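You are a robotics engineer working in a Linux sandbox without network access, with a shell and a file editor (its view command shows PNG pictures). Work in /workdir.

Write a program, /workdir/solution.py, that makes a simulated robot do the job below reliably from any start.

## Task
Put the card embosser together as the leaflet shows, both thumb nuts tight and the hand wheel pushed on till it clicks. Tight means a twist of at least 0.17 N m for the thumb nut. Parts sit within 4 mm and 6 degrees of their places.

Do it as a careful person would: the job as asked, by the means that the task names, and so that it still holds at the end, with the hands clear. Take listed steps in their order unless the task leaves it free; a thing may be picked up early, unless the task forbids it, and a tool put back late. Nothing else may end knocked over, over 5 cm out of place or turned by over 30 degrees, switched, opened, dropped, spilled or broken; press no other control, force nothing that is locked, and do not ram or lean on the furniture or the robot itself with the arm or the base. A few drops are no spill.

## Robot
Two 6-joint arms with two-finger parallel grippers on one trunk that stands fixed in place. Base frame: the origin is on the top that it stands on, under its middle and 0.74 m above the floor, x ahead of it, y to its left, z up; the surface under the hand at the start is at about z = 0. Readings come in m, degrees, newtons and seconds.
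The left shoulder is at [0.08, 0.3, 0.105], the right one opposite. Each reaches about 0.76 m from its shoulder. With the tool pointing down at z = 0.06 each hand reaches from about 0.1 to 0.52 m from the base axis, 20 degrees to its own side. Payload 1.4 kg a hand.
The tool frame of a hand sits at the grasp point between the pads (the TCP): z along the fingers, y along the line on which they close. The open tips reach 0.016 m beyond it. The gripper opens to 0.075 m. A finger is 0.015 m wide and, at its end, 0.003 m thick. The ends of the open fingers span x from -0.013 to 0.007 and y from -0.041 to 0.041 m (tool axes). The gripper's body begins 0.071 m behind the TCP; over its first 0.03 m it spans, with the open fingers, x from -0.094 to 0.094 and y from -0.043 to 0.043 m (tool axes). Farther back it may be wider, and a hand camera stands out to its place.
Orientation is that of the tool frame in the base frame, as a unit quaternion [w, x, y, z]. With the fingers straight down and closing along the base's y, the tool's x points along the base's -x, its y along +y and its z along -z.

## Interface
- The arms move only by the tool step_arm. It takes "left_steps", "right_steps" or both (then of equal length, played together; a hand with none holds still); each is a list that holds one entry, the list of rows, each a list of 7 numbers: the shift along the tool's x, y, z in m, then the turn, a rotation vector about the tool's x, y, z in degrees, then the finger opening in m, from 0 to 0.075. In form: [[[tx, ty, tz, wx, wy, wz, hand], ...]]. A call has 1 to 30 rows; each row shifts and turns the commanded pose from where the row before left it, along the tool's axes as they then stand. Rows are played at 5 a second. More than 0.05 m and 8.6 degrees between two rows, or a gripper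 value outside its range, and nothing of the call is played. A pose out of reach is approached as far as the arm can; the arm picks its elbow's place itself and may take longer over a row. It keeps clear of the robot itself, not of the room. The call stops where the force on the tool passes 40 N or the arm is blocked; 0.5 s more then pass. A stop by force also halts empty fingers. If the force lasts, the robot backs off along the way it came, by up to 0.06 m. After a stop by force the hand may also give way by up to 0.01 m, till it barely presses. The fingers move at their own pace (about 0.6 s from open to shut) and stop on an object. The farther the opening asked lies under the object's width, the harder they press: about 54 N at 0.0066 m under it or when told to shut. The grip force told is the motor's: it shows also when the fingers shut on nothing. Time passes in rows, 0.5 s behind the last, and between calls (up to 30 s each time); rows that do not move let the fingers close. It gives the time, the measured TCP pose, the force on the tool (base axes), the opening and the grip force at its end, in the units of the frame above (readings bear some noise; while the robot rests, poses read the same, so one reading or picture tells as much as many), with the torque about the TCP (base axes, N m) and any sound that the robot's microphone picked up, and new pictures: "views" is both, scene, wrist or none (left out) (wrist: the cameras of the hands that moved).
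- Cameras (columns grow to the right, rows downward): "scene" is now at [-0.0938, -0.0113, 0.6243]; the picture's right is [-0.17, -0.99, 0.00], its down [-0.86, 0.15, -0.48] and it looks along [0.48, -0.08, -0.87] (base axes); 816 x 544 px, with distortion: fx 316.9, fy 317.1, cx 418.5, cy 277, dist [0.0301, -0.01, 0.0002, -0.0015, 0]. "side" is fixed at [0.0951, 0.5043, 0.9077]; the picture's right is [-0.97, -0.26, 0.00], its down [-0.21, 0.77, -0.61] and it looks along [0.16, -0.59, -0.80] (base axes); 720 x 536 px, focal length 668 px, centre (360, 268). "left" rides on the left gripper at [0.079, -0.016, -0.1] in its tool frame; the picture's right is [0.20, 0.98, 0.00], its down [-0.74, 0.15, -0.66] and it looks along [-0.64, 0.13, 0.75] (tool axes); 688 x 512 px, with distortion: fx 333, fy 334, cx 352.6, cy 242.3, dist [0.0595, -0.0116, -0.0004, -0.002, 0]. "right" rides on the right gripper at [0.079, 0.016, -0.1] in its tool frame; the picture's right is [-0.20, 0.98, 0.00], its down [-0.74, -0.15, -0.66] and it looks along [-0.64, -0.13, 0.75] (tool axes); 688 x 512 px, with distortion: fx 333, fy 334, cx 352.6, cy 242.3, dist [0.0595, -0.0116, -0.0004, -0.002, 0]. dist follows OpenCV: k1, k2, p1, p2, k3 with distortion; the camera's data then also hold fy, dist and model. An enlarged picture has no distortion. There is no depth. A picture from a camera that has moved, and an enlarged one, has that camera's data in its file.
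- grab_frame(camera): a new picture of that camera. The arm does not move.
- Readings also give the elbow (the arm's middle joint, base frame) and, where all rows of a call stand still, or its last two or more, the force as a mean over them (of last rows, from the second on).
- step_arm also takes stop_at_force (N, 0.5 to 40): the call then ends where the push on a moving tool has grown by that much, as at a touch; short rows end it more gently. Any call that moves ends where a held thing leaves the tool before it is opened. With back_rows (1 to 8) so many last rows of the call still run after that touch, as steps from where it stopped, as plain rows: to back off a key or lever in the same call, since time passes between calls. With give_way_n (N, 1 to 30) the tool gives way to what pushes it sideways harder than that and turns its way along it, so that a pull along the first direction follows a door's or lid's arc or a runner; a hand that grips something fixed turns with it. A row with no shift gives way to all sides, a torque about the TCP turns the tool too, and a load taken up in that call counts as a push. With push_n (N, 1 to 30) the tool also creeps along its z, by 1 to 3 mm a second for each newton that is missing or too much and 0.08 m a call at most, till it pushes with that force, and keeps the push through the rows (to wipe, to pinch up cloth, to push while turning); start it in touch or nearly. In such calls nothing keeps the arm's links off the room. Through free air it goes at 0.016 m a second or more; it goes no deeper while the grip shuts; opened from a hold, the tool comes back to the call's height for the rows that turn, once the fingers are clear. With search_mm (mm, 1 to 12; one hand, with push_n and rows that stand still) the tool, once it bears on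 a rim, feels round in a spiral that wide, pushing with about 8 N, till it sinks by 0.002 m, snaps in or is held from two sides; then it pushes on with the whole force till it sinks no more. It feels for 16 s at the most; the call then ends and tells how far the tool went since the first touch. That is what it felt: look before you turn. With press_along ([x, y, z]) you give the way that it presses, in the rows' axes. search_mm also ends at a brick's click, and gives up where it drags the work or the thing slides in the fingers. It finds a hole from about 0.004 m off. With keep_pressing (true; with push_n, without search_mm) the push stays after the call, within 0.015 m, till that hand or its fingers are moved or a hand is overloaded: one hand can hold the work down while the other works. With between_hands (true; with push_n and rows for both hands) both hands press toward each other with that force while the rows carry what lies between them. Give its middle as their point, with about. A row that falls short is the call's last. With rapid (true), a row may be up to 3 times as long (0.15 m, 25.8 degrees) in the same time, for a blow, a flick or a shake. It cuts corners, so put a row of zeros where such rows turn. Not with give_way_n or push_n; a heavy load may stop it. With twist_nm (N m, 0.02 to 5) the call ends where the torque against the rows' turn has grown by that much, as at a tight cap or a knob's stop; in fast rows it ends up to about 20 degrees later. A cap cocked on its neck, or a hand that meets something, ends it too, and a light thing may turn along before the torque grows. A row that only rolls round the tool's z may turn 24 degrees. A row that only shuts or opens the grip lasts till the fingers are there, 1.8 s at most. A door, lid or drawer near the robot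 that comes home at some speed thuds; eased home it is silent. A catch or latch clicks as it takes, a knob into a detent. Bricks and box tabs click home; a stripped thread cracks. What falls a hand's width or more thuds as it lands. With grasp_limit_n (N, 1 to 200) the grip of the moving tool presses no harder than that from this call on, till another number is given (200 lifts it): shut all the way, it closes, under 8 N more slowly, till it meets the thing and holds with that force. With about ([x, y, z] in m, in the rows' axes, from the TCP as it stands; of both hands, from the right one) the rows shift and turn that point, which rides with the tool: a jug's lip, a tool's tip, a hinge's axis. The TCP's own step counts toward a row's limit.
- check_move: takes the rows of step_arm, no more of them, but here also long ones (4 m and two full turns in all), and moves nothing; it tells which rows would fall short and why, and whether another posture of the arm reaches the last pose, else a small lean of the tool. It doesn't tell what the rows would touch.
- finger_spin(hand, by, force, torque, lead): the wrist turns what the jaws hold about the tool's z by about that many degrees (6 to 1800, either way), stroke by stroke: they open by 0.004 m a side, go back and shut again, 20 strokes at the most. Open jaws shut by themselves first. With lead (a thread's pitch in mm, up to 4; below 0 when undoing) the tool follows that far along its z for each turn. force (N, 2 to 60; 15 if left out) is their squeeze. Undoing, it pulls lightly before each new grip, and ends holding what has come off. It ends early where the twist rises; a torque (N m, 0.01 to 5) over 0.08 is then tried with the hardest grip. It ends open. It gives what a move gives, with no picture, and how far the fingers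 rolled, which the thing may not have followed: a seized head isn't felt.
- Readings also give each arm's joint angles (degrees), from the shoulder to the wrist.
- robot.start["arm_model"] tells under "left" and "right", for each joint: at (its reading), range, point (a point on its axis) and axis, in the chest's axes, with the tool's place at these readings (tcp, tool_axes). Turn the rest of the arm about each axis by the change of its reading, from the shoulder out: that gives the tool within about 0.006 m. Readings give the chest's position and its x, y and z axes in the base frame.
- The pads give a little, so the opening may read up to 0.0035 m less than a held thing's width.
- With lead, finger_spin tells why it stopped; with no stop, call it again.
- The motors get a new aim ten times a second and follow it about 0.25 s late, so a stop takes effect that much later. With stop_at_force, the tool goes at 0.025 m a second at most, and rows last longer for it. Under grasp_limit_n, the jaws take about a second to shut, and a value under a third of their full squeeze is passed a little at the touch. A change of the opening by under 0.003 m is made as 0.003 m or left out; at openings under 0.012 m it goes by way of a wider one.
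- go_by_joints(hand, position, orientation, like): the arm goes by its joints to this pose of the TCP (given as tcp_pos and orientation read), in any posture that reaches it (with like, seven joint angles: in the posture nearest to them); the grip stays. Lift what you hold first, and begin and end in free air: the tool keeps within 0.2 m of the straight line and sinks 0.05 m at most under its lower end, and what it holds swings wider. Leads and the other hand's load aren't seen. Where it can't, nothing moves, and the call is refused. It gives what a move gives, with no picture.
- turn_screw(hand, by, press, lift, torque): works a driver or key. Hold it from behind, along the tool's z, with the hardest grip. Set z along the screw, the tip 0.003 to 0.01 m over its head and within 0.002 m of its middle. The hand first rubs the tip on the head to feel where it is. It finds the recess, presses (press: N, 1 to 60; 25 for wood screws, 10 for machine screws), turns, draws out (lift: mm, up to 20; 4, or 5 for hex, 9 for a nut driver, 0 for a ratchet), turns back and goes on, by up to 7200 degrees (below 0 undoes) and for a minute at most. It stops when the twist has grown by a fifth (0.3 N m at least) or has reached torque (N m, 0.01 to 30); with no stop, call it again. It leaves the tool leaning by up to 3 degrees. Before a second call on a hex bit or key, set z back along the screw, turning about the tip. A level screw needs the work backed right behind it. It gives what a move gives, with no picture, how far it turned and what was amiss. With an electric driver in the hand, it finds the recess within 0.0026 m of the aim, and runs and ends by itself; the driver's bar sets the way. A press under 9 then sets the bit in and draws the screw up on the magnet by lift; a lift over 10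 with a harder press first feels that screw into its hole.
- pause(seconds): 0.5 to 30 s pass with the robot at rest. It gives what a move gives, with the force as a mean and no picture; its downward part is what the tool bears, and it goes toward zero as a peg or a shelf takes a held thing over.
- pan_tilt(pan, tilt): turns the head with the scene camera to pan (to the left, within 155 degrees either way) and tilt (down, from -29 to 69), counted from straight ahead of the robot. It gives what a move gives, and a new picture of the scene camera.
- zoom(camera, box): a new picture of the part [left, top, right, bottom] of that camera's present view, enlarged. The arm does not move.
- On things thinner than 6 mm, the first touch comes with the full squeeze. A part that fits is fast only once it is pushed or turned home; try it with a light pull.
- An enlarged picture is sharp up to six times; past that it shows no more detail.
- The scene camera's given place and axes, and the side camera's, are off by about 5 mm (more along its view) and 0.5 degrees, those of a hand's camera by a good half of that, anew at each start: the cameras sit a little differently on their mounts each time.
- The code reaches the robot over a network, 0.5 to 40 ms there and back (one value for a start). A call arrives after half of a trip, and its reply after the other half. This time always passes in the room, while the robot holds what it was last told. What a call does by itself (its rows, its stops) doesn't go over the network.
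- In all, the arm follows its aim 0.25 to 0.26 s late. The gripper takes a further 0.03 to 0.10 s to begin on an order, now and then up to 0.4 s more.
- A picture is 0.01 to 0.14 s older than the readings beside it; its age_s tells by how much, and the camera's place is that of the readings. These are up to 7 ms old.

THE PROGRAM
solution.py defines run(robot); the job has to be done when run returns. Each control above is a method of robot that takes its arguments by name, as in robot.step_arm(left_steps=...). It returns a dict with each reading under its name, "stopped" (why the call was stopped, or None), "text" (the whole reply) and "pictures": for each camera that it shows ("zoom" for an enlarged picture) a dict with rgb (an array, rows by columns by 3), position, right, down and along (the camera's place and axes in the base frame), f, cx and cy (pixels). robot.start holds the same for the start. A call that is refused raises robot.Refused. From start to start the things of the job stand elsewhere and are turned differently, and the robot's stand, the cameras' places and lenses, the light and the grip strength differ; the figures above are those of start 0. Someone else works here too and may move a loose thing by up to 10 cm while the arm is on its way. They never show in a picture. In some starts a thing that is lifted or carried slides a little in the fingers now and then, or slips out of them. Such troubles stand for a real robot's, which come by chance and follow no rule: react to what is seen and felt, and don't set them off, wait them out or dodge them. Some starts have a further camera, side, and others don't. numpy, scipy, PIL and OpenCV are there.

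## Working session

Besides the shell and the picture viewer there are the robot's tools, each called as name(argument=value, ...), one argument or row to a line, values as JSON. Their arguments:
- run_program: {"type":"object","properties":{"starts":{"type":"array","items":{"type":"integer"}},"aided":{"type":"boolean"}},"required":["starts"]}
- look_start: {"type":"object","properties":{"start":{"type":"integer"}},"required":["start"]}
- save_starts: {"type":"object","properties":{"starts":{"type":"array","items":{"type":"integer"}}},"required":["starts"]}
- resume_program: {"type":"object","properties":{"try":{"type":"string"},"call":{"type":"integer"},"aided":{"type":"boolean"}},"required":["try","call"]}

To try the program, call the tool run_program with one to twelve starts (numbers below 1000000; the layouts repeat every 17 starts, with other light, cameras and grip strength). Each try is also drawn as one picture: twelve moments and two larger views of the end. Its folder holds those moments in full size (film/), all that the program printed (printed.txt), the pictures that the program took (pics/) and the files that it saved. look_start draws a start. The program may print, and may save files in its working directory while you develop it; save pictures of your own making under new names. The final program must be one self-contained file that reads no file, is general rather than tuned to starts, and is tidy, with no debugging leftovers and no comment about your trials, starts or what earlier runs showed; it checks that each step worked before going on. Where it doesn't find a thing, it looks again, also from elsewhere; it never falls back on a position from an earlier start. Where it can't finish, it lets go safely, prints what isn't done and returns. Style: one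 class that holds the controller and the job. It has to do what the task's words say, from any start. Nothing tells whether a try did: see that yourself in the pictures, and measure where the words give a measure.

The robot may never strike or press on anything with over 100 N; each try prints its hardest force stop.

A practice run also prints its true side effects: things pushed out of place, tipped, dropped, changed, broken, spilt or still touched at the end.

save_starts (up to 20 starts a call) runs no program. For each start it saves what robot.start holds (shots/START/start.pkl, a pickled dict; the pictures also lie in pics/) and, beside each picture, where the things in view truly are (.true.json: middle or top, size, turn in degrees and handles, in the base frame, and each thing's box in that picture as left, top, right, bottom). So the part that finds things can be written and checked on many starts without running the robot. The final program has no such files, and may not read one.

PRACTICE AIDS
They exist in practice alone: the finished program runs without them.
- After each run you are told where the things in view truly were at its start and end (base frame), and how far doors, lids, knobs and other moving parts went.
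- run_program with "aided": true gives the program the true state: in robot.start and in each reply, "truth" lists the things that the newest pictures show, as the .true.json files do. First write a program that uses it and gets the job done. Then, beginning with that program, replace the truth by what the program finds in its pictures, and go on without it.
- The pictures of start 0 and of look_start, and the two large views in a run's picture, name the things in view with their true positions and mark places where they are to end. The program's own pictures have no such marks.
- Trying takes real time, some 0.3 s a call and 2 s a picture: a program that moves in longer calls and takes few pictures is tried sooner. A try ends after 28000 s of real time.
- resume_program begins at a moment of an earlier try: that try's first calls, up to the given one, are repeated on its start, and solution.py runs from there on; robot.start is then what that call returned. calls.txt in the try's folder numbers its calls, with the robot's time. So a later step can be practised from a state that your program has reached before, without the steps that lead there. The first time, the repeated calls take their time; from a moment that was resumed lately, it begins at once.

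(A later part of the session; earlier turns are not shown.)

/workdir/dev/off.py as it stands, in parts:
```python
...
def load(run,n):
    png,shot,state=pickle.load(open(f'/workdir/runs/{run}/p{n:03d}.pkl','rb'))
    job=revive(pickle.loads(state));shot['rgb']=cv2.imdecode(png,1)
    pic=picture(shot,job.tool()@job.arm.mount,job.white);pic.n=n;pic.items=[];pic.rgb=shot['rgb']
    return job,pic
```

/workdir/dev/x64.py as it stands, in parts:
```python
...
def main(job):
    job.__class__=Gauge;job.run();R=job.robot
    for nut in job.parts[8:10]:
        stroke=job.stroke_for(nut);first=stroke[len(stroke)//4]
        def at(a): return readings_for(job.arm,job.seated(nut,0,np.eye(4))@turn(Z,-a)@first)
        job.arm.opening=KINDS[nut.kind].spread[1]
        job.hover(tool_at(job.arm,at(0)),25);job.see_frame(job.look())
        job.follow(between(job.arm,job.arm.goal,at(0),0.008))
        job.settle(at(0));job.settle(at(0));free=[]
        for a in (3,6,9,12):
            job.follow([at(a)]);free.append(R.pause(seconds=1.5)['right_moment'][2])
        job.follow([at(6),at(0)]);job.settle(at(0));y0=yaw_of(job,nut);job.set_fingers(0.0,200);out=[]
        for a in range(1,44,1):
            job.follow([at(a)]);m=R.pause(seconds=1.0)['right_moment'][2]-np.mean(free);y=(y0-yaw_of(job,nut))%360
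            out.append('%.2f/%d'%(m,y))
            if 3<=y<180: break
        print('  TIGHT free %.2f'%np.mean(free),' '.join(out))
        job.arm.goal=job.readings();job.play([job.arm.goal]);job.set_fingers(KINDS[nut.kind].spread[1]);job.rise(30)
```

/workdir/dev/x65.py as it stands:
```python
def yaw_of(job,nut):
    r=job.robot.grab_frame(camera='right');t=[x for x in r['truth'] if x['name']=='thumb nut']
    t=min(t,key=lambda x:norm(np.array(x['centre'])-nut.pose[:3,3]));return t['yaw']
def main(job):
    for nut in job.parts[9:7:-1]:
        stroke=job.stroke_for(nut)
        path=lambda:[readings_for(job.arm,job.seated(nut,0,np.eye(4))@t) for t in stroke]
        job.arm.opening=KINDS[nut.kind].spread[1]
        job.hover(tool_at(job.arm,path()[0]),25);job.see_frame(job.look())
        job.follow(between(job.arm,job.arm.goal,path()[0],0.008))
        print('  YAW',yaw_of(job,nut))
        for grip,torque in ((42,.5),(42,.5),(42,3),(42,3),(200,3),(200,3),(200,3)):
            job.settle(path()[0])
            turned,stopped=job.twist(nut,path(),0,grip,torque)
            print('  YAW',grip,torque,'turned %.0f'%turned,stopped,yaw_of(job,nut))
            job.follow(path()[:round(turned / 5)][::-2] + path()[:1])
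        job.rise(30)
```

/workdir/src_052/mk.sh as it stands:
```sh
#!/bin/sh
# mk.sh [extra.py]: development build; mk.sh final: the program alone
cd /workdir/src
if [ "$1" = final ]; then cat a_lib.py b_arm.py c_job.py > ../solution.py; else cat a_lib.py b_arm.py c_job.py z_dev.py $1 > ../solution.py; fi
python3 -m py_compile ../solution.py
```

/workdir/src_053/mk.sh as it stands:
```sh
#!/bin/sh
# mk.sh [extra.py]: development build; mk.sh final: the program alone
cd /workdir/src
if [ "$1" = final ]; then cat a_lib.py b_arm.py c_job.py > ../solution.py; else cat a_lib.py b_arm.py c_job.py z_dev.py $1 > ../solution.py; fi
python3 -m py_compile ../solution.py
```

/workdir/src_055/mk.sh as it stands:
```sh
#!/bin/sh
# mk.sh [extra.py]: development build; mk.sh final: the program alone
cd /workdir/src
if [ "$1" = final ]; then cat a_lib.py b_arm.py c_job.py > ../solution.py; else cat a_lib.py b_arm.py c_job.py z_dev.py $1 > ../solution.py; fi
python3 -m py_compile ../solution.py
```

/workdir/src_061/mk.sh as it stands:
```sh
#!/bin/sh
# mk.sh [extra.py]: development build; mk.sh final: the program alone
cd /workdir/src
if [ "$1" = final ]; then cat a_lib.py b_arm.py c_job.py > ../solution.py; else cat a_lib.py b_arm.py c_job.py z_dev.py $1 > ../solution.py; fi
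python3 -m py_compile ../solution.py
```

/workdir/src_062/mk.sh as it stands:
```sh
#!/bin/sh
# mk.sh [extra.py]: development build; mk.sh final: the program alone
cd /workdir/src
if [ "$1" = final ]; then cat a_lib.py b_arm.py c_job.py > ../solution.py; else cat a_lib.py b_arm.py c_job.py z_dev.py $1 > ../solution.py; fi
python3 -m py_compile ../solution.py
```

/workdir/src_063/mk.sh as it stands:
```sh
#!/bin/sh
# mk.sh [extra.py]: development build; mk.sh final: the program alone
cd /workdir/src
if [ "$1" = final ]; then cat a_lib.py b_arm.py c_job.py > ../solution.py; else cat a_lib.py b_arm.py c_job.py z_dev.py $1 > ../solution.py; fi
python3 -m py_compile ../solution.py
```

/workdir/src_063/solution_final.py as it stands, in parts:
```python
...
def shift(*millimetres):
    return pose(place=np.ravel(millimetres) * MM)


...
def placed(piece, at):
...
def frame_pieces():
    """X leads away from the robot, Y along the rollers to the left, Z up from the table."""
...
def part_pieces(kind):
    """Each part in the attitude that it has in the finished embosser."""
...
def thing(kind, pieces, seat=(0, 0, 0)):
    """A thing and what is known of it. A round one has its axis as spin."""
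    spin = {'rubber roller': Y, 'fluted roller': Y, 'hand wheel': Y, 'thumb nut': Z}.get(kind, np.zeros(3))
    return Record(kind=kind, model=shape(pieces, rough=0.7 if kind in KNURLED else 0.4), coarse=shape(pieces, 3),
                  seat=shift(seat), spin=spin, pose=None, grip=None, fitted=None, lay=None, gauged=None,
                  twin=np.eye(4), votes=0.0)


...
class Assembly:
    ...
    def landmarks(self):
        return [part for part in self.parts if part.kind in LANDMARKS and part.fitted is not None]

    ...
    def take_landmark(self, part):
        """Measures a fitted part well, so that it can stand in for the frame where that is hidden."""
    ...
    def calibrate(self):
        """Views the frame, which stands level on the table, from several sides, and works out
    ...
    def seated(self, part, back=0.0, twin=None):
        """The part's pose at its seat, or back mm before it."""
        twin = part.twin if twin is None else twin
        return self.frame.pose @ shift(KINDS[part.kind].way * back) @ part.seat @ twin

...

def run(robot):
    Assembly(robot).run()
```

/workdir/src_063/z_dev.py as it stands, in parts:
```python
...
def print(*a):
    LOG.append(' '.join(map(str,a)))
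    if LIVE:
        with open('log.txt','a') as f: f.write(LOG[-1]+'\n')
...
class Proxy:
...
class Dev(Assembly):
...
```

run_program(
  starts=[227,230,231,233,236,237,238,240,241,243,249,252],
)

```text
start 227: the program ran to its end; ended at 1727 s after 619 calls; force stops 0; side effects: none; picture: runs/067_start227/film.png
truly, at the start (base frame, m): rubber roller middle [0.409, -0.317, 0.022], turned 175.0 degrees; fluted roller middle [0.471, -0.332, 0.022], turned 175.0 degrees; bearing block middle [0.283, -0.322, 0.016], turned -95.0 degrees; pressure block middle [0.236, -0.318, 0.015], turned -95.0 degrees; bearing block middle [0.279, -0.367, 0.016], turned -95.0 degrees; pressure block middle [0.232, -0.363, 0.015], turned -95.0 degrees; bridge plate middle [0.346, -0.276, 0.018], turned -95.0 degrees; feed table middle [0.259, -0.237, 0.03], turned -95.0 degrees; thumb nut middle [0.277, -0.413, 0.013], turned -95.0 degrees; thumb nut middle [0.227, -0.408, 0.013], turned -95.0 degrees; hand wheel middle [0.334, -0.403, 0.032], turned -5.0 degrees; parts board middle [0.36, -0.317, 0.007], turned -95.0 degrees; tie ribbon middle [0.364, 0.105, 0.001]; leaflet middle [0.634, -0.27, 0.133], turned -90.0 degrees; leaflet middle [0.634, 0.16, 0.133], turned -90.0 degrees; leaflet middle [0.634, 0.59, 0.133], turned -90.0 degrees
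truly, at the end (base frame, m): rubber roller middle [0.38, -0.056, 0.046], turned 0.0 degrees; fluted roller middle [0.38, -0.067, 0.078], turned -180.0 degrees; bearing block middle [0.38, -0.125, 0.062], turned -90.0 degrees; pressure block middle [0.38, -0.005, 0.093], turned -90.0 degrees; bearing block middle [0.38, -0.005, 0.062], turned -90.0 degrees; pressure block middle [0.38, -0.125, 0.093], turned -90.0 degrees; bridge plate middle [0.38, -0.065, 0.106], turned -91.0 degrees; feed table middle [0.326, -0.065, 0.038], turned -90.0 degrees; thumb nut middle [0.397, -0.005, 0.117], turned -128.0 degrees; thumb nut middle [0.363, -0.125, 0.117], turned -160.0 degrees; hand wheel middle [0.38, 0.016, 0.046], turned -180.0 degrees; tie ribbon middle [0.364, 0.105, 0.001]; parts board middle [0.363, -0.317, 0.007], turned -95.0 degrees; leaflet middle [0.634, 0.59, 0.133], turned -90.0 degrees; leaflet middle [0.634, -0.27, 0.133], turned -90.0 degrees; leaflet middle [0.634, 0.16, 0.133], turned -90.0 degrees
The embosser is together.

start 230: the program ran to its end; ended at 1763 s after 634 calls; force stops 0; side effects: none; picture: runs/067_start230/film.png
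truly, at the start (base frame, m): rubber roller middle [0.404, -0.273, 0.022], turned -180.0 degrees; fluted roller middle [0.467, -0.283, 0.022], turned -180.0 degrees; bearing block middle [0.279, -0.291, 0.016], turned -90.0 degrees; pressure block middle [0.232, -0.291, 0.015], turned -90.0 degrees; bearing block middle [0.279, -0.336, 0.016], turned -90.0 degrees; pressure block middle [0.232, -0.336, 0.015], turned -90.0 degrees; bridge plate middle [0.337, -0.239, 0.018], turned -90.0 degrees; feed table middle [0.246, -0.209, 0.03], turned -90.0 degrees; thumb nut middle [0.282, -0.382, 0.013], turned -90.0 degrees; thumb nut middle [0.232, -0.382, 0.013], turned -90.0 degrees; hand wheel middle [0.338, -0.367, 0.032], turned 0.0 degrees; parts board middle [0.355, -0.279, 0.007], turned -90.0 degrees; tie ribbon middle [0.364, 0.105, 0.001]; leaflet middle [0.634, -0.27, 0.133], turned -90.0 degrees; leaflet middle [0.634, 0.16, 0.133], turned -90.0 degrees; leaflet middle [0.634, 0.59, 0.133], turned -90.0 degrees
truly, at the end (base frame, m): rubber roller middle [0.38, -0.056, 0.046], turned 0.0 degrees; fluted roller middle [0.38, -0.064, 0.078], turned 180.0 degrees; bearing block middle [0.38, -0.125, 0.062], turned -90.0 degrees; pressure block middle [0.38, -0.005, 0.093], turned -91.0 degrees; bearing block middle [0.38, -0.005, 0.062], turned -90.0 degrees; pressure block middle [0.38, -0.125, 0.093], turned -90.0 degrees; bridge plate middle [0.38, -0.064, 0.106], turned -91.0 degrees; feed table middle [0.327, -0.065, 0.038], turned -90.0 degrees; thumb nut middle [0.363, -0.125, 0.117], turned -120.0 degrees; thumb nut middle [0.397, -0.005, 0.117], turned -164.0 degrees; hand wheel middle [0.38, 0.016, 0.046], turned 180.0 degrees; tie ribbon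 middle [0.364, 0.105, 0.001]; parts board middle [0.355, -0.279, 0.007], turned -90.0 degrees; leaflet middle [0.634, 0.59, 0.133], turned -90.0 degrees; leaflet middle [0.634, 0.16, 0.133], turned -90.0 degrees; leaflet middle [0.634, -0.27, 0.133], turned -90.0 degrees
The embosser is together.

start 231: the program ran to its end; ended at 1746 s after 627 calls; force stops 0; side effects: none; picture: runs/067_start231/film.png
truly, at the start (base frame, m): rubber roller middle [0.399, -0.281, 0.022], turned -167.0 degrees; fluted roller middle [0.462, -0.277, 0.022], turned -167.0 degrees; pressure block middle [0.235, -0.338, 0.015], turned -77.0 degrees; bearing block middle [0.291, -0.371, 0.016], turned -77.0 degrees; pressure block middle [0.245, -0.382, 0.015], turned -77.0 degrees; bridge plate middle [0.325, -0.263, 0.018], turned -77.0 degrees; feed table middle [0.231, -0.255, 0.03], turned -77.0 degrees; thumb nut middle [0.304, -0.415, 0.013], turned -77.0 degrees; thumb nut middle [0.255, -0.427, 0.013], turned -77.0 degrees; hand wheel middle [0.355, -0.387, 0.032], turned 13.0 degrees; parts board middle [0.352, -0.298, 0.007], turned -77.0 degrees; tie ribbon middle [0.364, 0.105, 0.001]; leaflet middle [0.634, -0.27, 0.133], turned -90.0 degrees; leaflet middle [0.634, 0.16, 0.133], turned -90.0 degrees; leaflet middle [0.634, 0.59, 0.133], turned -90.0 degrees
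truly, at the end (base frame, m): rubber roller middle [0.38, -0.056, 0.046], turned -180.0 degrees; fluted roller middle [0.38, -0.067, 0.078], turned -180.0 degrees; bearing block middle [0.38, -0.005, 0.062], turned -90.0 degrees; pressure block middle [0.38, -0.005, 0.093], turned -91.0 degrees; bearing block middle [0.38, -0.125, 0.062], turned -90.0 degrees; pressure block middle [0.38, -0.125, 0.093], turned -90.0 degrees; bridge plate middle [0.381, -0.064, 0.106], turned -90.0 degrees; feed table middle [0.326, -0.065, 0.038], turned -90.0 degrees; thumb nut middle [0.363, -0.125, 0.117], turned -136.0 degrees; thumb nut middle [0.397, -0.005, 0.117], turned -55.0 degrees; hand wheel middle [0.38, 0.016, 0.046], turned -180.0 degrees; tie ribbon middle [0.364, 0.105, 0.001]; parts board middle [0.352, -0.298, 0.007], turned -77.0 degrees; leaflet middle [0.634, 0.59, 0.133], turned -90.0 degrees; leaflet middle [0.634, 0.16, 0.133], turned -90.0 degrees; leaflet middle [0.634, -0.27, 0.133], turned -90.0 degrees
The embosser is together.

start 233: the program ran to its end; ended at 1849 s after 665 calls; force stops 0; side effects: none; picture: runs/067_start233/film.png
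truly, at the start (base frame, m): rubber roller middle [0.412, -0.283, 0.022], turned 178.0 degrees; fluted roller middle [0.475, -0.295, 0.022], turned 178.0 degrees; bearing block middle [0.287, -0.295, 0.016], turned -92.0 degrees; pressure block middle [0.24, -0.293, 0.015], turned -92.0 degrees; bearing block middle [0.285, -0.339, 0.016], turned -92.0 degrees; pressure block middle [0.238, -0.338, 0.015], turned -92.0 degrees; bridge plate middle [0.347, -0.245, 0.018], turned -92.0 degrees; feed table middle [0.258, -0.211, 0.03], turned -92.0 degrees; thumb nut middle [0.285, -0.386, 0.013], turned -92.0 degrees; thumb nut middle [0.235, -0.383, 0.013], turned -92.0 degrees; hand wheel middle [0.341, -0.373, 0.032], turned -2.0 degrees; parts board middle [0.363, -0.286, 0.007], turned -92.0 degrees; tie ribbon middle [0.364, 0.105, 0.001]; leaflet middle [0.634, -0.27, 0.133], turned -90.0 degrees; leaflet middle [0.634, 0.16, 0.133], turned -90.0 degrees; leaflet middle [0.634, 0.59, 0.133], turned -90.0 degrees
truly, at the end (base frame, m): rubber roller middle [0.38, -0.056, 0.046], turned 180.0 degrees; fluted roller middle [0.38, -0.067, 0.078], turned -180.0 degrees; bearing block middle [0.38, -0.125, 0.062], turned -90.0 degrees; pressure block middle [0.38, -0.125, 0.093], turned -90.0 degrees; bearing block middle [0.38, -0.005, 0.062], turned -90.0 degrees; pressure block middle [0.38, -0.005, 0.093], turned -90.0 degrees; bridge plate middle [0.38, -0.065, 0.106], turned -91.0 degrees; feed table middle [0.326, -0.065, 0.038], turned -90.0 degrees; thumb nut middle [0.397, -0.005, 0.117], turned -110.0 degrees; thumb nut middle [0.363, -0.125, 0.117], turned -122.0 degrees; hand wheel middle [0.38, 0.016, 0.046], turned 180.0 degrees; tie ribbon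 middle [0.364, 0.105, 0.001]; parts board middle [0.363, -0.286, 0.007], turned -92.0 degrees; leaflet middle [0.634, 0.59, 0.133], turned -90.0 degrees; leaflet middle [0.634, 0.16, 0.133], turned -90.0 degrees; leaflet middle [0.634, -0.27, 0.133], turned -90.0 degrees
The embosser is together.

start 236: the program ran to its end; ended at 1712 s after 611 calls; force stops 0; side effects: none; picture: runs/067_start236/film.png
truly, at the start (base frame, m): rubber roller middle [0.406, -0.321, 0.022], turned 179.0 degrees; fluted roller middle [0.468, -0.331, 0.022], turned 179.0 degrees; bearing block middle [0.28, -0.336, 0.016], turned -91.0 degrees; pressure block middle [0.233, -0.335, 0.015], turned -91.0 degrees; bearing block middle [0.28, -0.381, 0.016], turned -91.0 degrees; pressure block middle [0.233, -0.38, 0.015], turned -91.0 degrees; bridge plate middle [0.339, -0.285, 0.018], turned -91.0 degrees; feed table middle [0.249, -0.254, 0.03], turned -91.0 degrees; thumb nut middle [0.281, -0.427, 0.013], turned -91.0 degrees; thumb nut middle [0.231, -0.426, 0.013], turned -91.0 degrees; hand wheel middle [0.337, -0.413, 0.032], turned -1.0 degrees; parts board middle [0.356, -0.325, 0.007], turned -91.0 degrees; tie ribbon middle [0.364, 0.105, 0.001]; leaflet middle [0.634, -0.27, 0.133], turned -90.0 degrees; leaflet middle [0.634, 0.16, 0.133], turned -90.0 degrees; leaflet middle [0.634, 0.59, 0.133], turned -90.0 degrees
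truly, at the end (base frame, m): rubber roller middle [0.38, -0.056, 0.046], turned 180.0 degrees; fluted roller middle [0.38, -0.064, 0.078], turned -180.0 degrees; bearing block middle [0.38, -0.125, 0.062], turned -90.0 degrees; pressure block middle [0.38, -0.005, 0.093], turned -90.0 degrees; bearing block middle [0.38, -0.005, 0.062], turned -90.0 degrees; pressure block middle [0.38, -0.125, 0.093], turned -90.0 degrees; bridge plate middle [0.38, -0.066, 0.106], turned -90.0 degrees; feed table middle [0.326, -0.066, 0.038], turned -90.0 degrees; thumb nut middle [0.397, -0.005, 0.117], turned 126.0 degrees; thumb nut middle [0.363, -0.125, 0.117], turned 151.0 degrees; hand wheel middle [0.38, 0.016, 0.046], turned 180.0 degrees; tie ribbon middle [0.364, 0.105, 0.001]; leaflet middle [0.634, 0.59, 0.133], turned -90.0 degrees; parts board middle [0.356, -0.325, 0.007], turned -91.0 degrees; leaflet middle [0.634, 0.16, 0.133], turned -90.0 degrees; leaflet middle [0.634, -0.27, 0.133], turned -90.0 degrees
The embosser is together.

start 237: the program ran to its end; ended at 1982 s after 709 calls; force stops 0; side effects: none; picture: runs/067_start237/film.png
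truly, at the start (base frame, m): rubber roller middle [0.413, -0.316, 0.022], turned -179.0 degrees; fluted roller middle [0.476, -0.325, 0.022], turned -179.0 degrees; bearing block middle [0.288, -0.335, 0.016], turned -89.0 degrees; pressure block middle [0.241, -0.336, 0.015], turned -89.0 degrees; bearing block middle [0.289, -0.38, 0.016], turned -89.0 degrees; pressure block middle [0.242, -0.381, 0.015], turned -89.0 degrees; bridge plate middle [0.345, -0.282, 0.018], turned -89.0 degrees; feed table middle [0.255, -0.254, 0.03], turned -89.0 degrees; thumb nut middle [0.291, -0.426, 0.013], turned -89.0 degrees; thumb nut middle [0.241, -0.427, 0.013], turned -89.0 degrees; hand wheel middle [0.347, -0.41, 0.032], turned 1.0 degrees; parts board middle [0.364, -0.322, 0.007], turned -89.0 degrees; tie ribbon middle [0.364, 0.105, 0.001]; leaflet middle [0.634, -0.27, 0.133], turned -90.0 degrees; leaflet middle [0.634, 0.16, 0.133], turned -90.0 degrees; leaflet middle [0.634, 0.59, 0.133], turned -90.0 degrees
truly, at the end (base frame, m): rubber roller middle [0.38, -0.056, 0.046], turned 0.0 degrees; fluted roller middle [0.38, -0.063, 0.078], turned 180.0 degrees; bearing block middle [0.38, -0.005, 0.062], turned -90.0 degrees; pressure block middle [0.38, -0.005, 0.093], turned -90.0 degrees; bearing block middle [0.38, -0.125, 0.062], turned -90.0 degrees; pressure block middle [0.38, -0.125, 0.093], turned -90.0 degrees; bridge plate middle [0.38, -0.065, 0.106], turned -90.0 degrees; feed table middle [0.326, -0.065, 0.038], turned -90.0 degrees; thumb nut middle [0.397, -0.005, 0.117], turned 127.0 degrees; thumb nut middle [0.363, -0.125, 0.117], turned 138.0 degrees; hand wheel middle [0.38, 0.016, 0.046], turned 180.0 degrees; tie ribbon middle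 [0.364, 0.105, 0.001]; parts board middle [0.361, -0.323, 0.007], turned -90.0 degrees; leaflet middle [0.634, 0.59, 0.133], turned -90.0 degrees; leaflet middle [0.634, 0.16, 0.133], turned -90.0 degrees; leaflet middle [0.634, -0.27, 0.133], turned -90.0 degrees
Trouble: the rubber roller lies otherwise than it seemed.
Trouble: the hand wheel won't go in.
The embosser is together.

start 238: the program ran to its end; ended at 1803 s after 644 calls; force stops 0; side effects: none; picture: runs/067_start238/film.png
truly, at the start (base frame, m): rubber roller middle [0.409, -0.305, 0.022], turned 172.0 degrees; fluted roller middle [0.47, -0.324, 0.022], turned 172.0 degrees; bearing block middle [0.282, -0.304, 0.016], turned -98.0 degrees; pressure block middle [0.236, -0.297, 0.015], turned -98.0 degrees; bearing block middle [0.276, -0.348, 0.016], turned -98.0 degrees; pressure block middle [0.229, -0.341, 0.015], turned -98.0 degrees; bridge plate middle [0.347, -0.261, 0.018], turned -98.0 degrees; feed table middle [0.263, -0.218, 0.03], turned -98.0 degrees; thumb nut middle [0.271, -0.394, 0.013], turned -98.0 degrees; thumb nut middle [0.222, -0.387, 0.013], turned -98.0 degrees; hand wheel middle [0.329, -0.387, 0.032], turned -8.0 degrees; parts board middle [0.359, -0.303, 0.007], turned -98.0 degrees; tie ribbon middle [0.364, 0.105, 0.001]; leaflet middle [0.634, -0.27, 0.133], turned -90.0 degrees; leaflet middle [0.634, 0.16, 0.133], turned -90.0 degrees; leaflet middle [0.634, 0.59, 0.133], turned -90.0 degrees
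truly, at the end (base frame, m): rubber roller middle [0.38, -0.056, 0.046], turned -180.0 degrees; fluted roller middle [0.38, -0.064, 0.078], turned 180.0 degrees; bearing block middle [0.38, -0.125, 0.062], turned -90.0 degrees; pressure block middle [0.38, -0.125, 0.093], turned -90.0 degrees; bearing block middle [0.38, -0.005, 0.062], turned -90.0 degrees; pressure block middle [0.38, -0.005, 0.093], turned -90.0 degrees; bridge plate middle [0.38, -0.064, 0.106], turned -90.0 degrees; feed table middle [0.326, -0.066, 0.038], turned -90.0 degrees; thumb nut middle [0.363, -0.125, 0.117], turned -135.0 degrees; thumb nut middle [0.397, -0.005, 0.117], turned -164.0 degrees; hand wheel middle [0.38, 0.016, 0.046], turned -180.0 degrees; tie ribbon middle [0.364, 0.105, 0.001]; parts board middle [0.36, -0.303, 0.007], turned -98.0 degrees; leaflet middle [0.634, 0.59, 0.133], turned -90.0 degrees; leaflet middle [0.634, 0.16, 0.133], turned -90.0 degrees; leaflet middle [0.634, -0.27, 0.133], turned -90.0 degrees
The embosser is together.

start 240: the program ran to its end; ended at 1985 s after 718 calls; force stops 0; side effects: none; picture: runs/067_start240/film.png
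truly, at the start (base frame, m): rubber roller middle [0.351, -0.272, 0.022], turned -173.0 degrees; fluted roller middle [0.415, -0.273, 0.022], turned -173.0 degrees; bearing block middle [0.229, -0.305, 0.016], turned -83.0 degrees; pressure block middle [0.182, -0.311, 0.015], turned -83.0 degrees; bearing block middle [0.235, -0.349, 0.016], turned -83.0 degrees; pressure block middle [0.188, -0.355, 0.015], turned -83.0 degrees; bridge plate middle [0.28, -0.246, 0.018], turned -83.0 degrees; feed table middle [0.187, -0.228, 0.03], turned -83.0 degrees; thumb nut middle [0.243, -0.395, 0.013], turned -83.0 degrees; thumb nut middle [0.193, -0.401, 0.013], turned -83.0 degrees; hand wheel middle [0.296, -0.373, 0.032], turned 7.0 degrees; parts board middle [0.303, -0.283, 0.007], turned -83.0 degrees; leaflet middle [0.584, -0.22, 0.133], turned -90.0 degrees; tie ribbon middle [0.314, 0.155, 0.001]; leaflet middle [0.584, 0.21, 0.133], turned -90.0 degrees; leaflet middle [0.584, 0.64, 0.133], turned -90.0 degrees
truly, at the end (base frame, m): rubber roller middle [0.33, -0.006, 0.046], turned 0.0 degrees; fluted roller middle [0.33, -0.013, 0.078], turned -180.0 degrees; bearing block middle [0.33, 0.045, 0.062], turned -90.0 degrees; pressure block middle [0.33, 0.045, 0.093], turned -90.0 degrees; bearing block middle [0.33, -0.075, 0.062], turned -90.0 degrees; pressure block middle [0.33, -0.075, 0.093], turned 90.0 degrees; bridge plate middle [0.33, -0.015, 0.106], turned -90.0 degrees; feed table middle [0.276, -0.015, 0.038], turned -90.0 degrees; thumb nut middle [0.313, -0.075, 0.117], turned 155.0 degrees; thumb nut middle [0.347, 0.045, 0.117], turned 160.0 degrees; hand wheel middle [0.33, 0.066, 0.046], turned 180.0 degrees; tie ribbon middle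 [0.314, 0.155, 0.001]; leaflet middle [0.584, 0.21, 0.133], turned -90.0 degrees; leaflet middle [0.584, 0.64, 0.133], turned -90.0 degrees; parts board middle [0.303, -0.283, 0.007], turned -82.0 degrees; leaflet middle [0.584, -0.22, 0.133], turned -90.0 degrees
The embosser is together.

start 241: the program ran to its end; ended at 1722 s after 620 calls; force stops 0; side effects: none; picture: runs/067_start241/film.png
truly, at the start (base frame, m): rubber roller middle [0.395, -0.267, 0.022], turned -170.0 degrees; fluted roller middle [0.459, -0.266, 0.022], turned -170.0 degrees; bearing block middle [0.275, -0.305, 0.016], turned -80.0 degrees; pressure block middle [0.228, -0.313, 0.015], turned -80.0 degrees; bearing block middle [0.282, -0.349, 0.016], turned -80.0 degrees; pressure block middle [0.236, -0.357, 0.015], turned -80.0 degrees; bridge plate middle [0.323, -0.244, 0.018], turned -80.0 degrees; feed table middle [0.229, -0.229, 0.03], turned -80.0 degrees; thumb nut middle [0.292, -0.394, 0.013], turned -80.0 degrees; thumb nut middle [0.243, -0.403, 0.013], turned -80.0 degrees; hand wheel middle [0.345, -0.37, 0.032], turned 10.0 degrees; parts board middle [0.348, -0.28, 0.007], turned -80.0 degrees; tie ribbon middle [0.364, 0.105, 0.001]; leaflet middle [0.634, -0.27, 0.133], turned -90.0 degrees; leaflet middle [0.634, 0.16, 0.133], turned -90.0 degrees; leaflet middle [0.634, 0.59, 0.133], turned -90.0 degrees
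truly, at the end (base frame, m): rubber roller middle [0.38, -0.055, 0.046], turned 0.0 degrees; fluted roller middle [0.38, -0.064, 0.078], turned -180.0 degrees; bearing block middle [0.38, -0.005, 0.062], turned -90.0 degrees; pressure block middle [0.38, -0.005, 0.093], turned -90.0 degrees; bearing block middle [0.38, -0.125, 0.062], turned -90.0 degrees; pressure block middle [0.38, -0.125, 0.093], turned -90.0 degrees; bridge plate middle [0.38, -0.065, 0.106], turned -90.0 degrees; feed table middle [0.326, -0.066, 0.038], turned -90.0 degrees; thumb nut middle [0.397, -0.005, 0.117], turned -97.0 degrees; thumb nut middle [0.363, -0.125, 0.117], turned -111.0 degrees; hand wheel middle [0.38, 0.018, 0.046], turned -180.0 degrees; tie ribbon middle [0.364, 0.105, 0.001]; parts board middle [0.348, -0.28, 0.007], turned -80.0 degrees; leaflet middle [0.634, 0.59, 0.133], turned -90.0 degrees; leaflet middle [0.634, 0.16, 0.133], turned -90.0 degrees; leaflet middle [0.634, -0.27, 0.133], turned -90.0 degrees
The embosser is together.

start 243: the program ran to its end; ended at 1972 s after 723 calls; force stops 0; side effects: none; picture: runs/067_start243/film.png
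truly, at the start (base frame, m): rubber roller middle [0.361, -0.277, 0.022], turned 178.0 degrees; fluted roller middle [0.424, -0.288, 0.022], turned 178.0 degrees; bearing block middle [0.236, -0.29, 0.016], turned -92.0 degrees; pressure block middle [0.189, -0.288, 0.015], turned -92.0 degrees; bearing block middle [0.234, -0.335, 0.016], turned -92.0 degrees; pressure block middle [0.188, -0.333, 0.015], turned -92.0 degrees; bridge plate middle [0.295, -0.24, 0.018], turned -92.0 degrees; feed table middle [0.206, -0.207, 0.03], turned -92.0 degrees; thumb nut middle [0.235, -0.381, 0.013], turned -92.0 degrees; thumb nut middle [0.185, -0.379, 0.013], turned -92.0 degrees; hand wheel middle [0.292, -0.368, 0.032], turned -2.0 degrees; parts board middle [0.312, -0.28, 0.007], turned -92.0 degrees; leaflet middle [0.584, -0.22, 0.133], turned -90.0 degrees; tie ribbon middle [0.314, 0.155, 0.001]; leaflet middle [0.584, 0.21, 0.133], turned -90.0 degrees; leaflet middle [0.584, 0.64, 0.133], turned -90.0 degrees
truly, at the end (base frame, m): rubber roller middle [0.33, -0.006, 0.046], turned 0.0 degrees; fluted roller middle [0.33, -0.017, 0.078], turned -180.0 degrees; bearing block middle [0.33, -0.075, 0.062], turned -90.0 degrees; pressure block middle [0.33, 0.045, 0.093], turned -90.0 degrees; bearing block middle [0.33, 0.045, 0.062], turned -90.0 degrees; pressure block middle [0.33, -0.075, 0.093], turned -90.0 degrees; bridge plate middle [0.33, -0.015, 0.106], turned -91.0 degrees; feed table middle [0.276, -0.015, 0.038], turned -90.0 degrees; thumb nut middle [0.347, 0.045, 0.117], turned 124.0 degrees; thumb nut middle [0.313, -0.075, 0.117], turned 149.0 degrees; hand wheel middle [0.33, 0.067, 0.046], turned 180.0 degrees; tie ribbon middle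 [0.314, 0.155, 0.001]; leaflet middle [0.584, 0.21, 0.133], turned -90.0 degrees; leaflet middle [0.584, 0.64, 0.133], turned -90.0 degrees; parts board middle [0.311, -0.28, 0.007], turned -92.0 degrees; leaflet middle [0.584, -0.22, 0.133], turned -90.0 degrees
The embosser is together.

start 249: the program ran to its end; ended at 1885 s after 696 calls; force stops 0; side effects: none; picture: runs/067_start249/film.png
truly, at the start (base frame, m): rubber roller middle [0.383, -0.305, 0.022], turned 171.0 degrees; fluted roller middle [0.443, -0.325, 0.022], turned 171.0 degrees; bearing block middle [0.257, -0.301, 0.016], turned -99.0 degrees; pressure block middle [0.21, -0.294, 0.015], turned -99.0 degrees; bearing block middle [0.249, -0.346, 0.016], turned -99.0 degrees; pressure block middle [0.203, -0.338, 0.015], turned -99.0 degrees; bridge plate middle [0.322, -0.26, 0.018], turned -99.0 degrees; feed table middle [0.238, -0.215, 0.03], turned -99.0 degrees; thumb nut middle [0.244, -0.391, 0.013], turned -99.0 degrees; thumb nut middle [0.194, -0.383, 0.013], turned -99.0 degrees; hand wheel middle [0.301, -0.386, 0.032], turned -9.0 degrees; parts board middle [0.333, -0.302, 0.007], turned -99.0 degrees; tie ribbon middle [0.364, 0.105, 0.001]; leaflet middle [0.634, -0.27, 0.133], turned -90.0 degrees; leaflet middle [0.634, 0.16, 0.133], turned -90.0 degrees; leaflet middle [0.634, 0.59, 0.133], turned -90.0 degrees
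truly, at the end (base frame, m): rubber roller middle [0.38, -0.056, 0.046], turned 0.0 degrees; fluted roller middle [0.38, -0.064, 0.078], turned 180.0 degrees; bearing block middle [0.38, -0.125, 0.062], turned -90.0 degrees; pressure block middle [0.38, -0.125, 0.093], turned -90.0 degrees; bearing block middle [0.38, -0.005, 0.062], turned -90.0 degrees; pressure block middle [0.38, -0.005, 0.093], turned -90.0 degrees; bridge plate middle [0.38, -0.065, 0.106], turned -91.0 degrees; feed table middle [0.326, -0.065, 0.038], turned -90.0 degrees; thumb nut middle [0.363, -0.125, 0.117], turned -134.0 degrees; thumb nut middle [0.397, -0.005, 0.117], turned -165.0 degrees; hand wheel middle [0.38, 0.016, 0.046], turned -180.0 degrees; tie ribbon middle [0.364, 0.105, 0.001]; parts board middle [0.333, -0.301, 0.007], turned -100.0 degrees; leaflet middle [0.634, 0.59, 0.133], turned -90.0 degrees; leaflet middle [0.634, 0.16, 0.133], turned -90.0 degrees; leaflet middle [0.634, -0.27, 0.133], turned -90.0 degrees
The embosser is together.

start 252: the program ran to its end; ended at 2085 s after 766 calls; force stops 0; side effects: none; picture: runs/067_start252/film.png
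truly, at the start (base frame, m): rubber roller middle [0.37, -0.283, 0.022], turned -179.0 degrees; fluted roller middle [0.433, -0.291, 0.022], turned -179.0 degrees; bearing block middle [0.245, -0.303, 0.016], turned -89.0 degrees; pressure block middle [0.198, -0.304, 0.015], turned -89.0 degrees; bearing block middle [0.246, -0.348, 0.016], turned -89.0 degrees; pressure block middle [0.199, -0.349, 0.015], turned -89.0 degrees; bridge plate middle [0.302, -0.249, 0.018], turned -89.0 degrees; feed table middle [0.211, -0.222, 0.03], turned -89.0 degrees; thumb nut middle [0.249, -0.394, 0.013], turned -89.0 degrees; thumb nut middle [0.199, -0.395, 0.013], turned -89.0 degrees; hand wheel middle [0.305, -0.377, 0.032], turned 1.0 degrees; parts board middle [0.321, -0.289, 0.007], turned -89.0 degrees; leaflet middle [0.584, -0.22, 0.133], turned -90.0 degrees; tie ribbon middle [0.314, 0.155, 0.001]; leaflet middle [0.584, 0.21, 0.133], turned -90.0 degrees; leaflet middle [0.584, 0.64, 0.133], turned -90.0 degrees
truly, at the end (base frame, m): rubber roller middle [0.33, -0.006, 0.046], turned 0.0 degrees; fluted roller middle [0.33, -0.016, 0.078], turned 180.0 degrees; bearing block middle [0.33, 0.045, 0.062], turned -90.0 degrees; pressure block middle [0.33, 0.045, 0.093], turned -90.0 degrees; bearing block middle [0.33, -0.075, 0.062], turned -90.0 degrees; pressure block middle [0.33, -0.075, 0.093], turned -90.0 degrees; bridge plate middle [0.331, -0.015, 0.106], turned -90.0 degrees; feed table middle [0.276, -0.015, 0.038], turned -90.0 degrees; thumb nut middle [0.313, -0.075, 0.117], turned 166.0 degrees; thumb nut middle [0.347, 0.045, 0.117], turned -23.0 degrees; hand wheel middle [0.33, 0.066, 0.046], turned 180.0 degrees; tie ribbon middle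 [0.314, 0.155, 0.001]; leaflet middle [0.584, 0.21, 0.133], turned -90.0 degrees; leaflet middle [0.584, 0.64, 0.133], turned -90.0 degrees; parts board middle [0.32, -0.29, 0.007], turned -89.0 degrees; leaflet middle [0.584, -0.22, 0.133], turned -90.0 degrees
The embosser is together.
```

```bash
cd /workdir && cp -r src src_067 && cp solution.py src_067/solution_final.py && python3 - <<'E'
s=open('dev/x64.py').read()
s=s.replace("job.__class__=Gauge;job.run();R=job.robot","R=job.robot")
s=s.replace("out.append('%.2f/%d'%(m,y))","out.append((m,y if y<180 else y-360))")
s=s.replace("print('  TIGHT free %.2f'%np.mean(free),' '.join(out))","builtins.print('held within 2 deg: %.2f N m'%max(m for m,y in out if y<=2))")
s+='''
def run(robot):
    start=dict(robot.grab_frame(camera='right'));first=pickle.load(open('/workdir/shots/1/start.pkl','rb'))
    start['arm_model']=first['arm_model'];start.setdefault('chest position',first['chest position'])
    p=Proxy(robot);p.start=start;job=Dev(p)
    t=[x for x in robot.grab_frame(camera='scene')['truth'] if x['name']=='tie ribbon'][0]
    job.frame.pose=job.site=shift(378,-63,0) if t['centre'][0]>0.34 else shift(328,-13,0)
    for q in job.parts: q.fitted=q.seat;q.pose=job.seated(q)
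    job.built=thing('frame',frame_pieces()+[placed(q,o.fitted) for o in job.landmarks() for q in part_pieces(o.kind)])
    job.arm.opening=0.0;job.calibrate();job.take_landmark(job.parts[7])
    main(job)
'''
open('dev/x65.py','w').write(s)
E
./mk.sh /workdir/dev/x65.py; for s in 241 236 237 243; do tail -1 runs/067_start$s/calls.txt; done
```

```text
620 1722.5 s step_arm
611 1712.0 s step_arm
709 1981.7 s step_arm
723 1972.4 s step_arm
```

resume_program(
  try="067_start241",
  call=620,
  aided=true,
)

```text
start 241: the program crashed; ended at 1722 s after 1 calls; force stops 0; side effects: none; picture: runs/068_start241/film.png
truly, at the start (base frame, m): rubber roller middle [0.395, -0.267, 0.022], turned -170.0 degrees; fluted roller middle [0.459, -0.266, 0.022], turned -170.0 degrees; bearing block middle [0.275, -0.305, 0.016], turned -80.0 degrees; pressure block middle [0.228, -0.313, 0.015], turned -80.0 degrees; bearing block middle [0.282, -0.349, 0.016], turned -80.0 degrees; pressure block middle [0.236, -0.357, 0.015], turned -80.0 degrees; bridge plate middle [0.323, -0.244, 0.018], turned -80.0 degrees; feed table middle [0.229, -0.229, 0.03], turned -80.0 degrees; thumb nut middle [0.292, -0.394, 0.013], turned -80.0 degrees; thumb nut middle [0.243, -0.403, 0.013], turned -80.0 degrees; hand wheel middle [0.345, -0.37, 0.032], turned 10.0 degrees; parts board middle [0.348, -0.28, 0.007], turned -80.0 degrees; tie ribbon middle [0.364, 0.105, 0.001]; leaflet middle [0.634, -0.27, 0.133], turned -90.0 degrees; leaflet middle [0.634, 0.16, 0.133], turned -90.0 degrees; leaflet middle [0.634, 0.59, 0.133], turned -90.0 degrees
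truly, at the end (base frame, m): rubber roller middle [0.38, -0.055, 0.046], turned 0.0 degrees; fluted roller middle [0.38, -0.064, 0.078], turned -180.0 degrees; bearing block middle [0.38, -0.005, 0.062], turned -90.0 degrees; pressure block middle [0.38, -0.005, 0.093], turned -90.0 degrees; bearing block middle [0.38, -0.125, 0.062], turned -90.0 degrees; pressure block middle [0.38, -0.125, 0.093], turned -90.0 degrees; bridge plate middle [0.38, -0.065, 0.106], turned -90.0 degrees; feed table middle [0.326, -0.066, 0.038], turned -90.0 degrees; thumb nut middle [0.397, -0.005, 0.117], turned -97.0 degrees; thumb nut middle [0.363, -0.125, 0.117], turned -111.0 degrees; hand wheel middle [0.38, 0.018, 0.046], turned -180.0 degrees; tie ribbon middle [0.364, 0.105, 0.001]; parts board middle [0.348, -0.28, 0.007], turned -80.0 degrees; leaflet middle [0.634, 0.59, 0.133], turned -90.0 degrees; leaflet middle [0.634, 0.16, 0.133], turned -90.0 degrees; leaflet middle [0.634, -0.27, 0.133], turned -90.0 degrees
Traceback (most recent call last):
  File "solution.py", line 1986, in run
    p=Proxy(robot);p.start=start;job=Dev(p)
                                     ~~~^^^
  File "solution.py", line 780, in __init__
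    self.arm = arm_of(robot.start, 'right')
               ~~~~~~^^^^^^^^^^^^^^^^^^^^^^
  File "solution.py", line 524, in arm_of
    w, x, y, z = start[hand + '_orientation']
                 ~~~~~^^^^^^^^^^^^^^^^^^^^^^^
KeyError: 'right_orientation'
```

```bash
cd /workdir && sed -i "s/start=dict(robot.grab_frame(camera='right'));/start={**robot.start,'pictures':robot.grab_frame(camera='right')['pictures']};/" dev/x65.py && ./mk.sh /workdir/dev/x65.py
```

```text
(no output)
```

resume_program(
  try="067_start241",
  call=620,
  aided=true,
)

```text
start 241: the program crashed; ended at 1739 s after 13 calls; force stops 0; side effects: none; picture: runs/069_start241/film.png
truly, at the start (base frame, m): rubber roller middle [0.395, -0.267, 0.022], turned -170.0 degrees; fluted roller middle [0.459, -0.266, 0.022], turned -170.0 degrees; bearing block middle [0.275, -0.305, 0.016], turned -80.0 degrees; pressure block middle [0.228, -0.313, 0.015], turned -80.0 degrees; bearing block middle [0.282, -0.349, 0.016], turned -80.0 degrees; pressure block middle [0.236, -0.357, 0.015], turned -80.0 degrees; bridge plate middle [0.323, -0.244, 0.018], turned -80.0 degrees; feed table middle [0.229, -0.229, 0.03], turned -80.0 degrees; thumb nut middle [0.292, -0.394, 0.013], turned -80.0 degrees; thumb nut middle [0.243, -0.403, 0.013], turned -80.0 degrees; hand wheel middle [0.345, -0.37, 0.032], turned 10.0 degrees; parts board middle [0.348, -0.28, 0.007], turned -80.0 degrees; tie ribbon middle [0.364, 0.105, 0.001]; leaflet middle [0.634, -0.27, 0.133], turned -90.0 degrees; leaflet middle [0.634, 0.16, 0.133], turned -90.0 degrees; leaflet middle [0.634, 0.59, 0.133], turned -90.0 degrees
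truly, at the end (base frame, m): rubber roller middle [0.38, -0.055, 0.046], turned 0.0 degrees; fluted roller middle [0.38, -0.064, 0.078], turned -180.0 degrees; bearing block middle [0.38, -0.005, 0.062], turned -90.0 degrees; pressure block middle [0.38, -0.005, 0.093], turned -90.0 degrees; bearing block middle [0.38, -0.125, 0.062], turned -90.0 degrees; bridge plate middle [0.38, -0.065, 0.106], turned -90.0 degrees; feed table middle [0.326, -0.066, 0.038], turned -90.0 degrees; thumb nut middle [0.397, -0.005, 0.117], turned -97.0 degrees; thumb nut middle [0.363, -0.125, 0.117], turned -111.0 degrees; hand wheel middle [0.38, 0.018, 0.046], turned -180.0 degrees; parts board middle [0.348, -0.28, 0.007], turned -80.0 degrees; tie ribbon middle [0.364, 0.105, 0.001]; leaflet middle [0.634, -0.27, 0.133], turned -90.0 degrees; leaflet middle [0.634, 0.59, 0.133], turned -90.0 degrees; leaflet middle [0.634, 0.16, 0.133], turned -90.0 degrees
Traceback (most recent call last):
  File "solution.py", line 1991, in run
    job.arm.opening=0.0;job.calibrate();job.take_landmark(job.parts[7])
                        ~~~~~~~~~~~~~^^
  File "solution.py", line 1925, in calibrate
    m=s.arm.mount.copy();super().calibrate();print('offset',s.arm.offset/DEG,'mount',fmt(inverse(m)@s.arm.mount),'frame',fmt(s.frame.pose))
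                         ~~~~~~~~~~~~~~~~~^^
  File "solution.py", line 1191, in calibrate
    raise RuntimeError("the camera can't be calibrated")
RuntimeError: the camera can't be calibrated
```

```bash
cd /workdir && sed -i "s/job.arm.opening=0.0;job.calibrate()/job.moor();job.set_fingers(OPEN);job.calibrate()/" dev/x65.py && ./mk.sh /workdir/dev/x65.py
```

```text
(no output)
```

resume_program(
  try="067_start241",
  call=620,
  aided=true,
)

```text
start 241: the program ran to its end; ended at 1866 s after 110 calls; force stops 0; side effects: none; picture: runs/070_start241/film.png
truly, at the start (base frame, m): rubber roller middle [0.395, -0.267, 0.022], turned -170.0 degrees; fluted roller middle [0.459, -0.266, 0.022], turned -170.0 degrees; bearing block middle [0.275, -0.305, 0.016], turned -80.0 degrees; pressure block middle [0.228, -0.313, 0.015], turned -80.0 degrees; bearing block middle [0.282, -0.349, 0.016], turned -80.0 degrees; pressure block middle [0.236, -0.357, 0.015], turned -80.0 degrees; bridge plate middle [0.323, -0.244, 0.018], turned -80.0 degrees; feed table middle [0.229, -0.229, 0.03], turned -80.0 degrees; thumb nut middle [0.292, -0.394, 0.013], turned -80.0 degrees; thumb nut middle [0.243, -0.403, 0.013], turned -80.0 degrees; hand wheel middle [0.345, -0.37, 0.032], turned 10.0 degrees; parts board middle [0.348, -0.28, 0.007], turned -80.0 degrees; tie ribbon middle [0.364, 0.105, 0.001]; leaflet middle [0.634, -0.27, 0.133], turned -90.0 degrees; leaflet middle [0.634, 0.16, 0.133], turned -90.0 degrees; leaflet middle [0.634, 0.59, 0.133], turned -90.0 degrees
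truly, at the end (base frame, m): rubber roller middle [0.38, -0.055, 0.046], turned 0.0 degrees; fluted roller middle [0.38, -0.064, 0.078], turned -180.0 degrees; bearing block middle [0.38, -0.005, 0.062], turned -90.0 degrees; pressure block middle [0.38, -0.005, 0.093], turned -90.0 degrees; bearing block middle [0.38, -0.125, 0.062], turned -90.0 degrees; bridge plate middle [0.38, -0.065, 0.106], turned -90.0 degrees; feed table middle [0.326, -0.066, 0.038], turned -90.0 degrees; thumb nut middle [0.397, -0.005, 0.117], turned -100.0 degrees; thumb nut middle [0.363, -0.125, 0.117], turned -114.0 degrees; hand wheel middle [0.38, 0.018, 0.046], turned -180.0 degrees; tie ribbon middle [0.364, 0.105, 0.001]; leaflet middle [0.634, 0.16, 0.133], turned -90.0 degrees; parts board middle [0.348, -0.28, 0.007], turned -80.0 degrees; leaflet middle [0.634, 0.59, 0.133], turned -90.0 degrees; leaflet middle [0.634, -0.27, 0.133], turned -90.0 degrees
held within 2 deg: 0.52 N m
held within 2 deg: 0.49 N m
```

resume_program(
  try="067_start237",
  call=709,
  aided=true,
)

```text
start 237: the program ran to its end; ended at 2163 s after 158 calls; force stops 0; side effects: none; picture: runs/071_start237/film.png
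truly, at the start (base frame, m): rubber roller middle [0.413, -0.316, 0.022], turned -179.0 degrees; fluted roller middle [0.476, -0.325, 0.022], turned -179.0 degrees; bearing block middle [0.288, -0.335, 0.016], turned -89.0 degrees; pressure block middle [0.241, -0.336, 0.015], turned -89.0 degrees; bearing block middle [0.289, -0.38, 0.016], turned -89.0 degrees; pressure block middle [0.242, -0.381, 0.015], turned -89.0 degrees; bridge plate middle [0.345, -0.282, 0.018], turned -89.0 degrees; feed table middle [0.255, -0.254, 0.03], turned -89.0 degrees; thumb nut middle [0.291, -0.426, 0.013], turned -89.0 degrees; thumb nut middle [0.241, -0.427, 0.013], turned -89.0 degrees; hand wheel middle [0.347, -0.41, 0.032], turned 1.0 degrees; parts board middle [0.364, -0.322, 0.007], turned -89.0 degrees; tie ribbon middle [0.364, 0.105, 0.001]; leaflet middle [0.634, -0.27, 0.133], turned -90.0 degrees; leaflet middle [0.634, 0.16, 0.133], turned -90.0 degrees; leaflet middle [0.634, 0.59, 0.133], turned -90.0 degrees
truly, at the end (base frame, m): rubber roller middle [0.38, -0.056, 0.046], turned 0.0 degrees; fluted roller middle [0.38, -0.063, 0.078], turned 180.0 degrees; bearing block middle [0.38, -0.005, 0.062], turned -90.0 degrees; pressure block middle [0.38, -0.005, 0.093], turned -90.0 degrees; bearing block middle [0.38, -0.125, 0.062], turned -90.0 degrees; pressure block middle [0.38, -0.125, 0.093], turned -90.0 degrees; bridge plate middle [0.38, -0.065, 0.106], turned -90.0 degrees; feed table middle [0.326, -0.065, 0.038], turned -90.0 degrees; thumb nut middle [0.397, -0.005, 0.117], turned 124.0 degrees; thumb nut middle [0.363, -0.125, 0.117], turned 135.0 degrees; hand wheel middle [0.38, 0.016, 0.046], turned 180.0 degrees; tie ribbon middle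 [0.364, 0.105, 0.001]; leaflet middle [0.634, 0.16, 0.133], turned -90.0 degrees; leaflet middle [0.634, 0.59, 0.133], turned -90.0 degrees; parts board middle [0.361, -0.323, 0.007], turned -90.0 degrees; leaflet middle [0.634, -0.27, 0.133], turned -90.0 degrees
held within 2 deg: 0.55 N m
held within 2 deg: 0.74 N m
```

resume_program(
  try="067_start243",
  call=723,
  aided=true,
)

```text
start 243: the program ran to its end; ended at 2180 s after 191 calls; force stops 0; side effects: none; picture: runs/072_start243/film.png
truly, at the start (base frame, m): rubber roller middle [0.361, -0.277, 0.022], turned 178.0 degrees; fluted roller middle [0.424, -0.288, 0.022], turned 178.0 degrees; bearing block middle [0.236, -0.29, 0.016], turned -92.0 degrees; pressure block middle [0.189, -0.288, 0.015], turned -92.0 degrees; bearing block middle [0.234, -0.335, 0.016], turned -92.0 degrees; pressure block middle [0.188, -0.333, 0.015], turned -92.0 degrees; bridge plate middle [0.295, -0.24, 0.018], turned -92.0 degrees; feed table middle [0.206, -0.207, 0.03], turned -92.0 degrees; thumb nut middle [0.235, -0.381, 0.013], turned -92.0 degrees; thumb nut middle [0.185, -0.379, 0.013], turned -92.0 degrees; hand wheel middle [0.292, -0.368, 0.032], turned -2.0 degrees; parts board middle [0.312, -0.28, 0.007], turned -92.0 degrees; leaflet middle [0.584, -0.22, 0.133], turned -90.0 degrees; tie ribbon middle [0.314, 0.155, 0.001]; leaflet middle [0.584, 0.21, 0.133], turned -90.0 degrees; leaflet middle [0.584, 0.64, 0.133], turned -90.0 degrees
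truly, at the end (base frame, m): rubber roller middle [0.33, -0.006, 0.046], turned 0.0 degrees; fluted roller middle [0.33, -0.017, 0.078], turned -180.0 degrees; bearing block middle [0.33, -0.075, 0.062], turned -90.0 degrees; pressure block middle [0.33, 0.045, 0.093], turned -90.0 degrees; bearing block middle [0.33, 0.045, 0.062], turned -90.0 degrees; pressure block middle [0.33, -0.075, 0.093], turned -90.0 degrees; bridge plate middle [0.33, -0.015, 0.106], turned -91.0 degrees; feed table middle [0.276, -0.015, 0.038], turned -90.0 degrees; thumb nut middle [0.347, 0.045, 0.117], turned 121.0 degrees; thumb nut middle [0.313, -0.075, 0.117], turned 146.0 degrees; hand wheel middle [0.33, 0.067, 0.046], turned 180.0 degrees; tie ribbon middle [0.314, 0.155, 0.001]; leaflet middle [0.584, 0.21, 0.133], turned -90.0 degrees; leaflet middle [0.584, 0.64, 0.133], turned -90.0 degrees; leaflet middle [0.584, -0.22, 0.133], turned -90.0 degrees; parts board middle [0.311, -0.28, 0.007], turned -92.0 degrees
held within 2 deg: 0.53 N m
held within 2 deg: 0.62 N m
```

```bash
cd /workdir && ./mk.sh final && md5sum solution.py runs/067_start252/solution.py && grep -c "DEV\|pickle\|truth\|open(" solution.py
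```

```text
34cc2bf3447f96ad268a885242c8fdf0  solution.py
34cc2bf3447f96ad268a885242c8fdf0  runs/067_start252/solution.py
0
```

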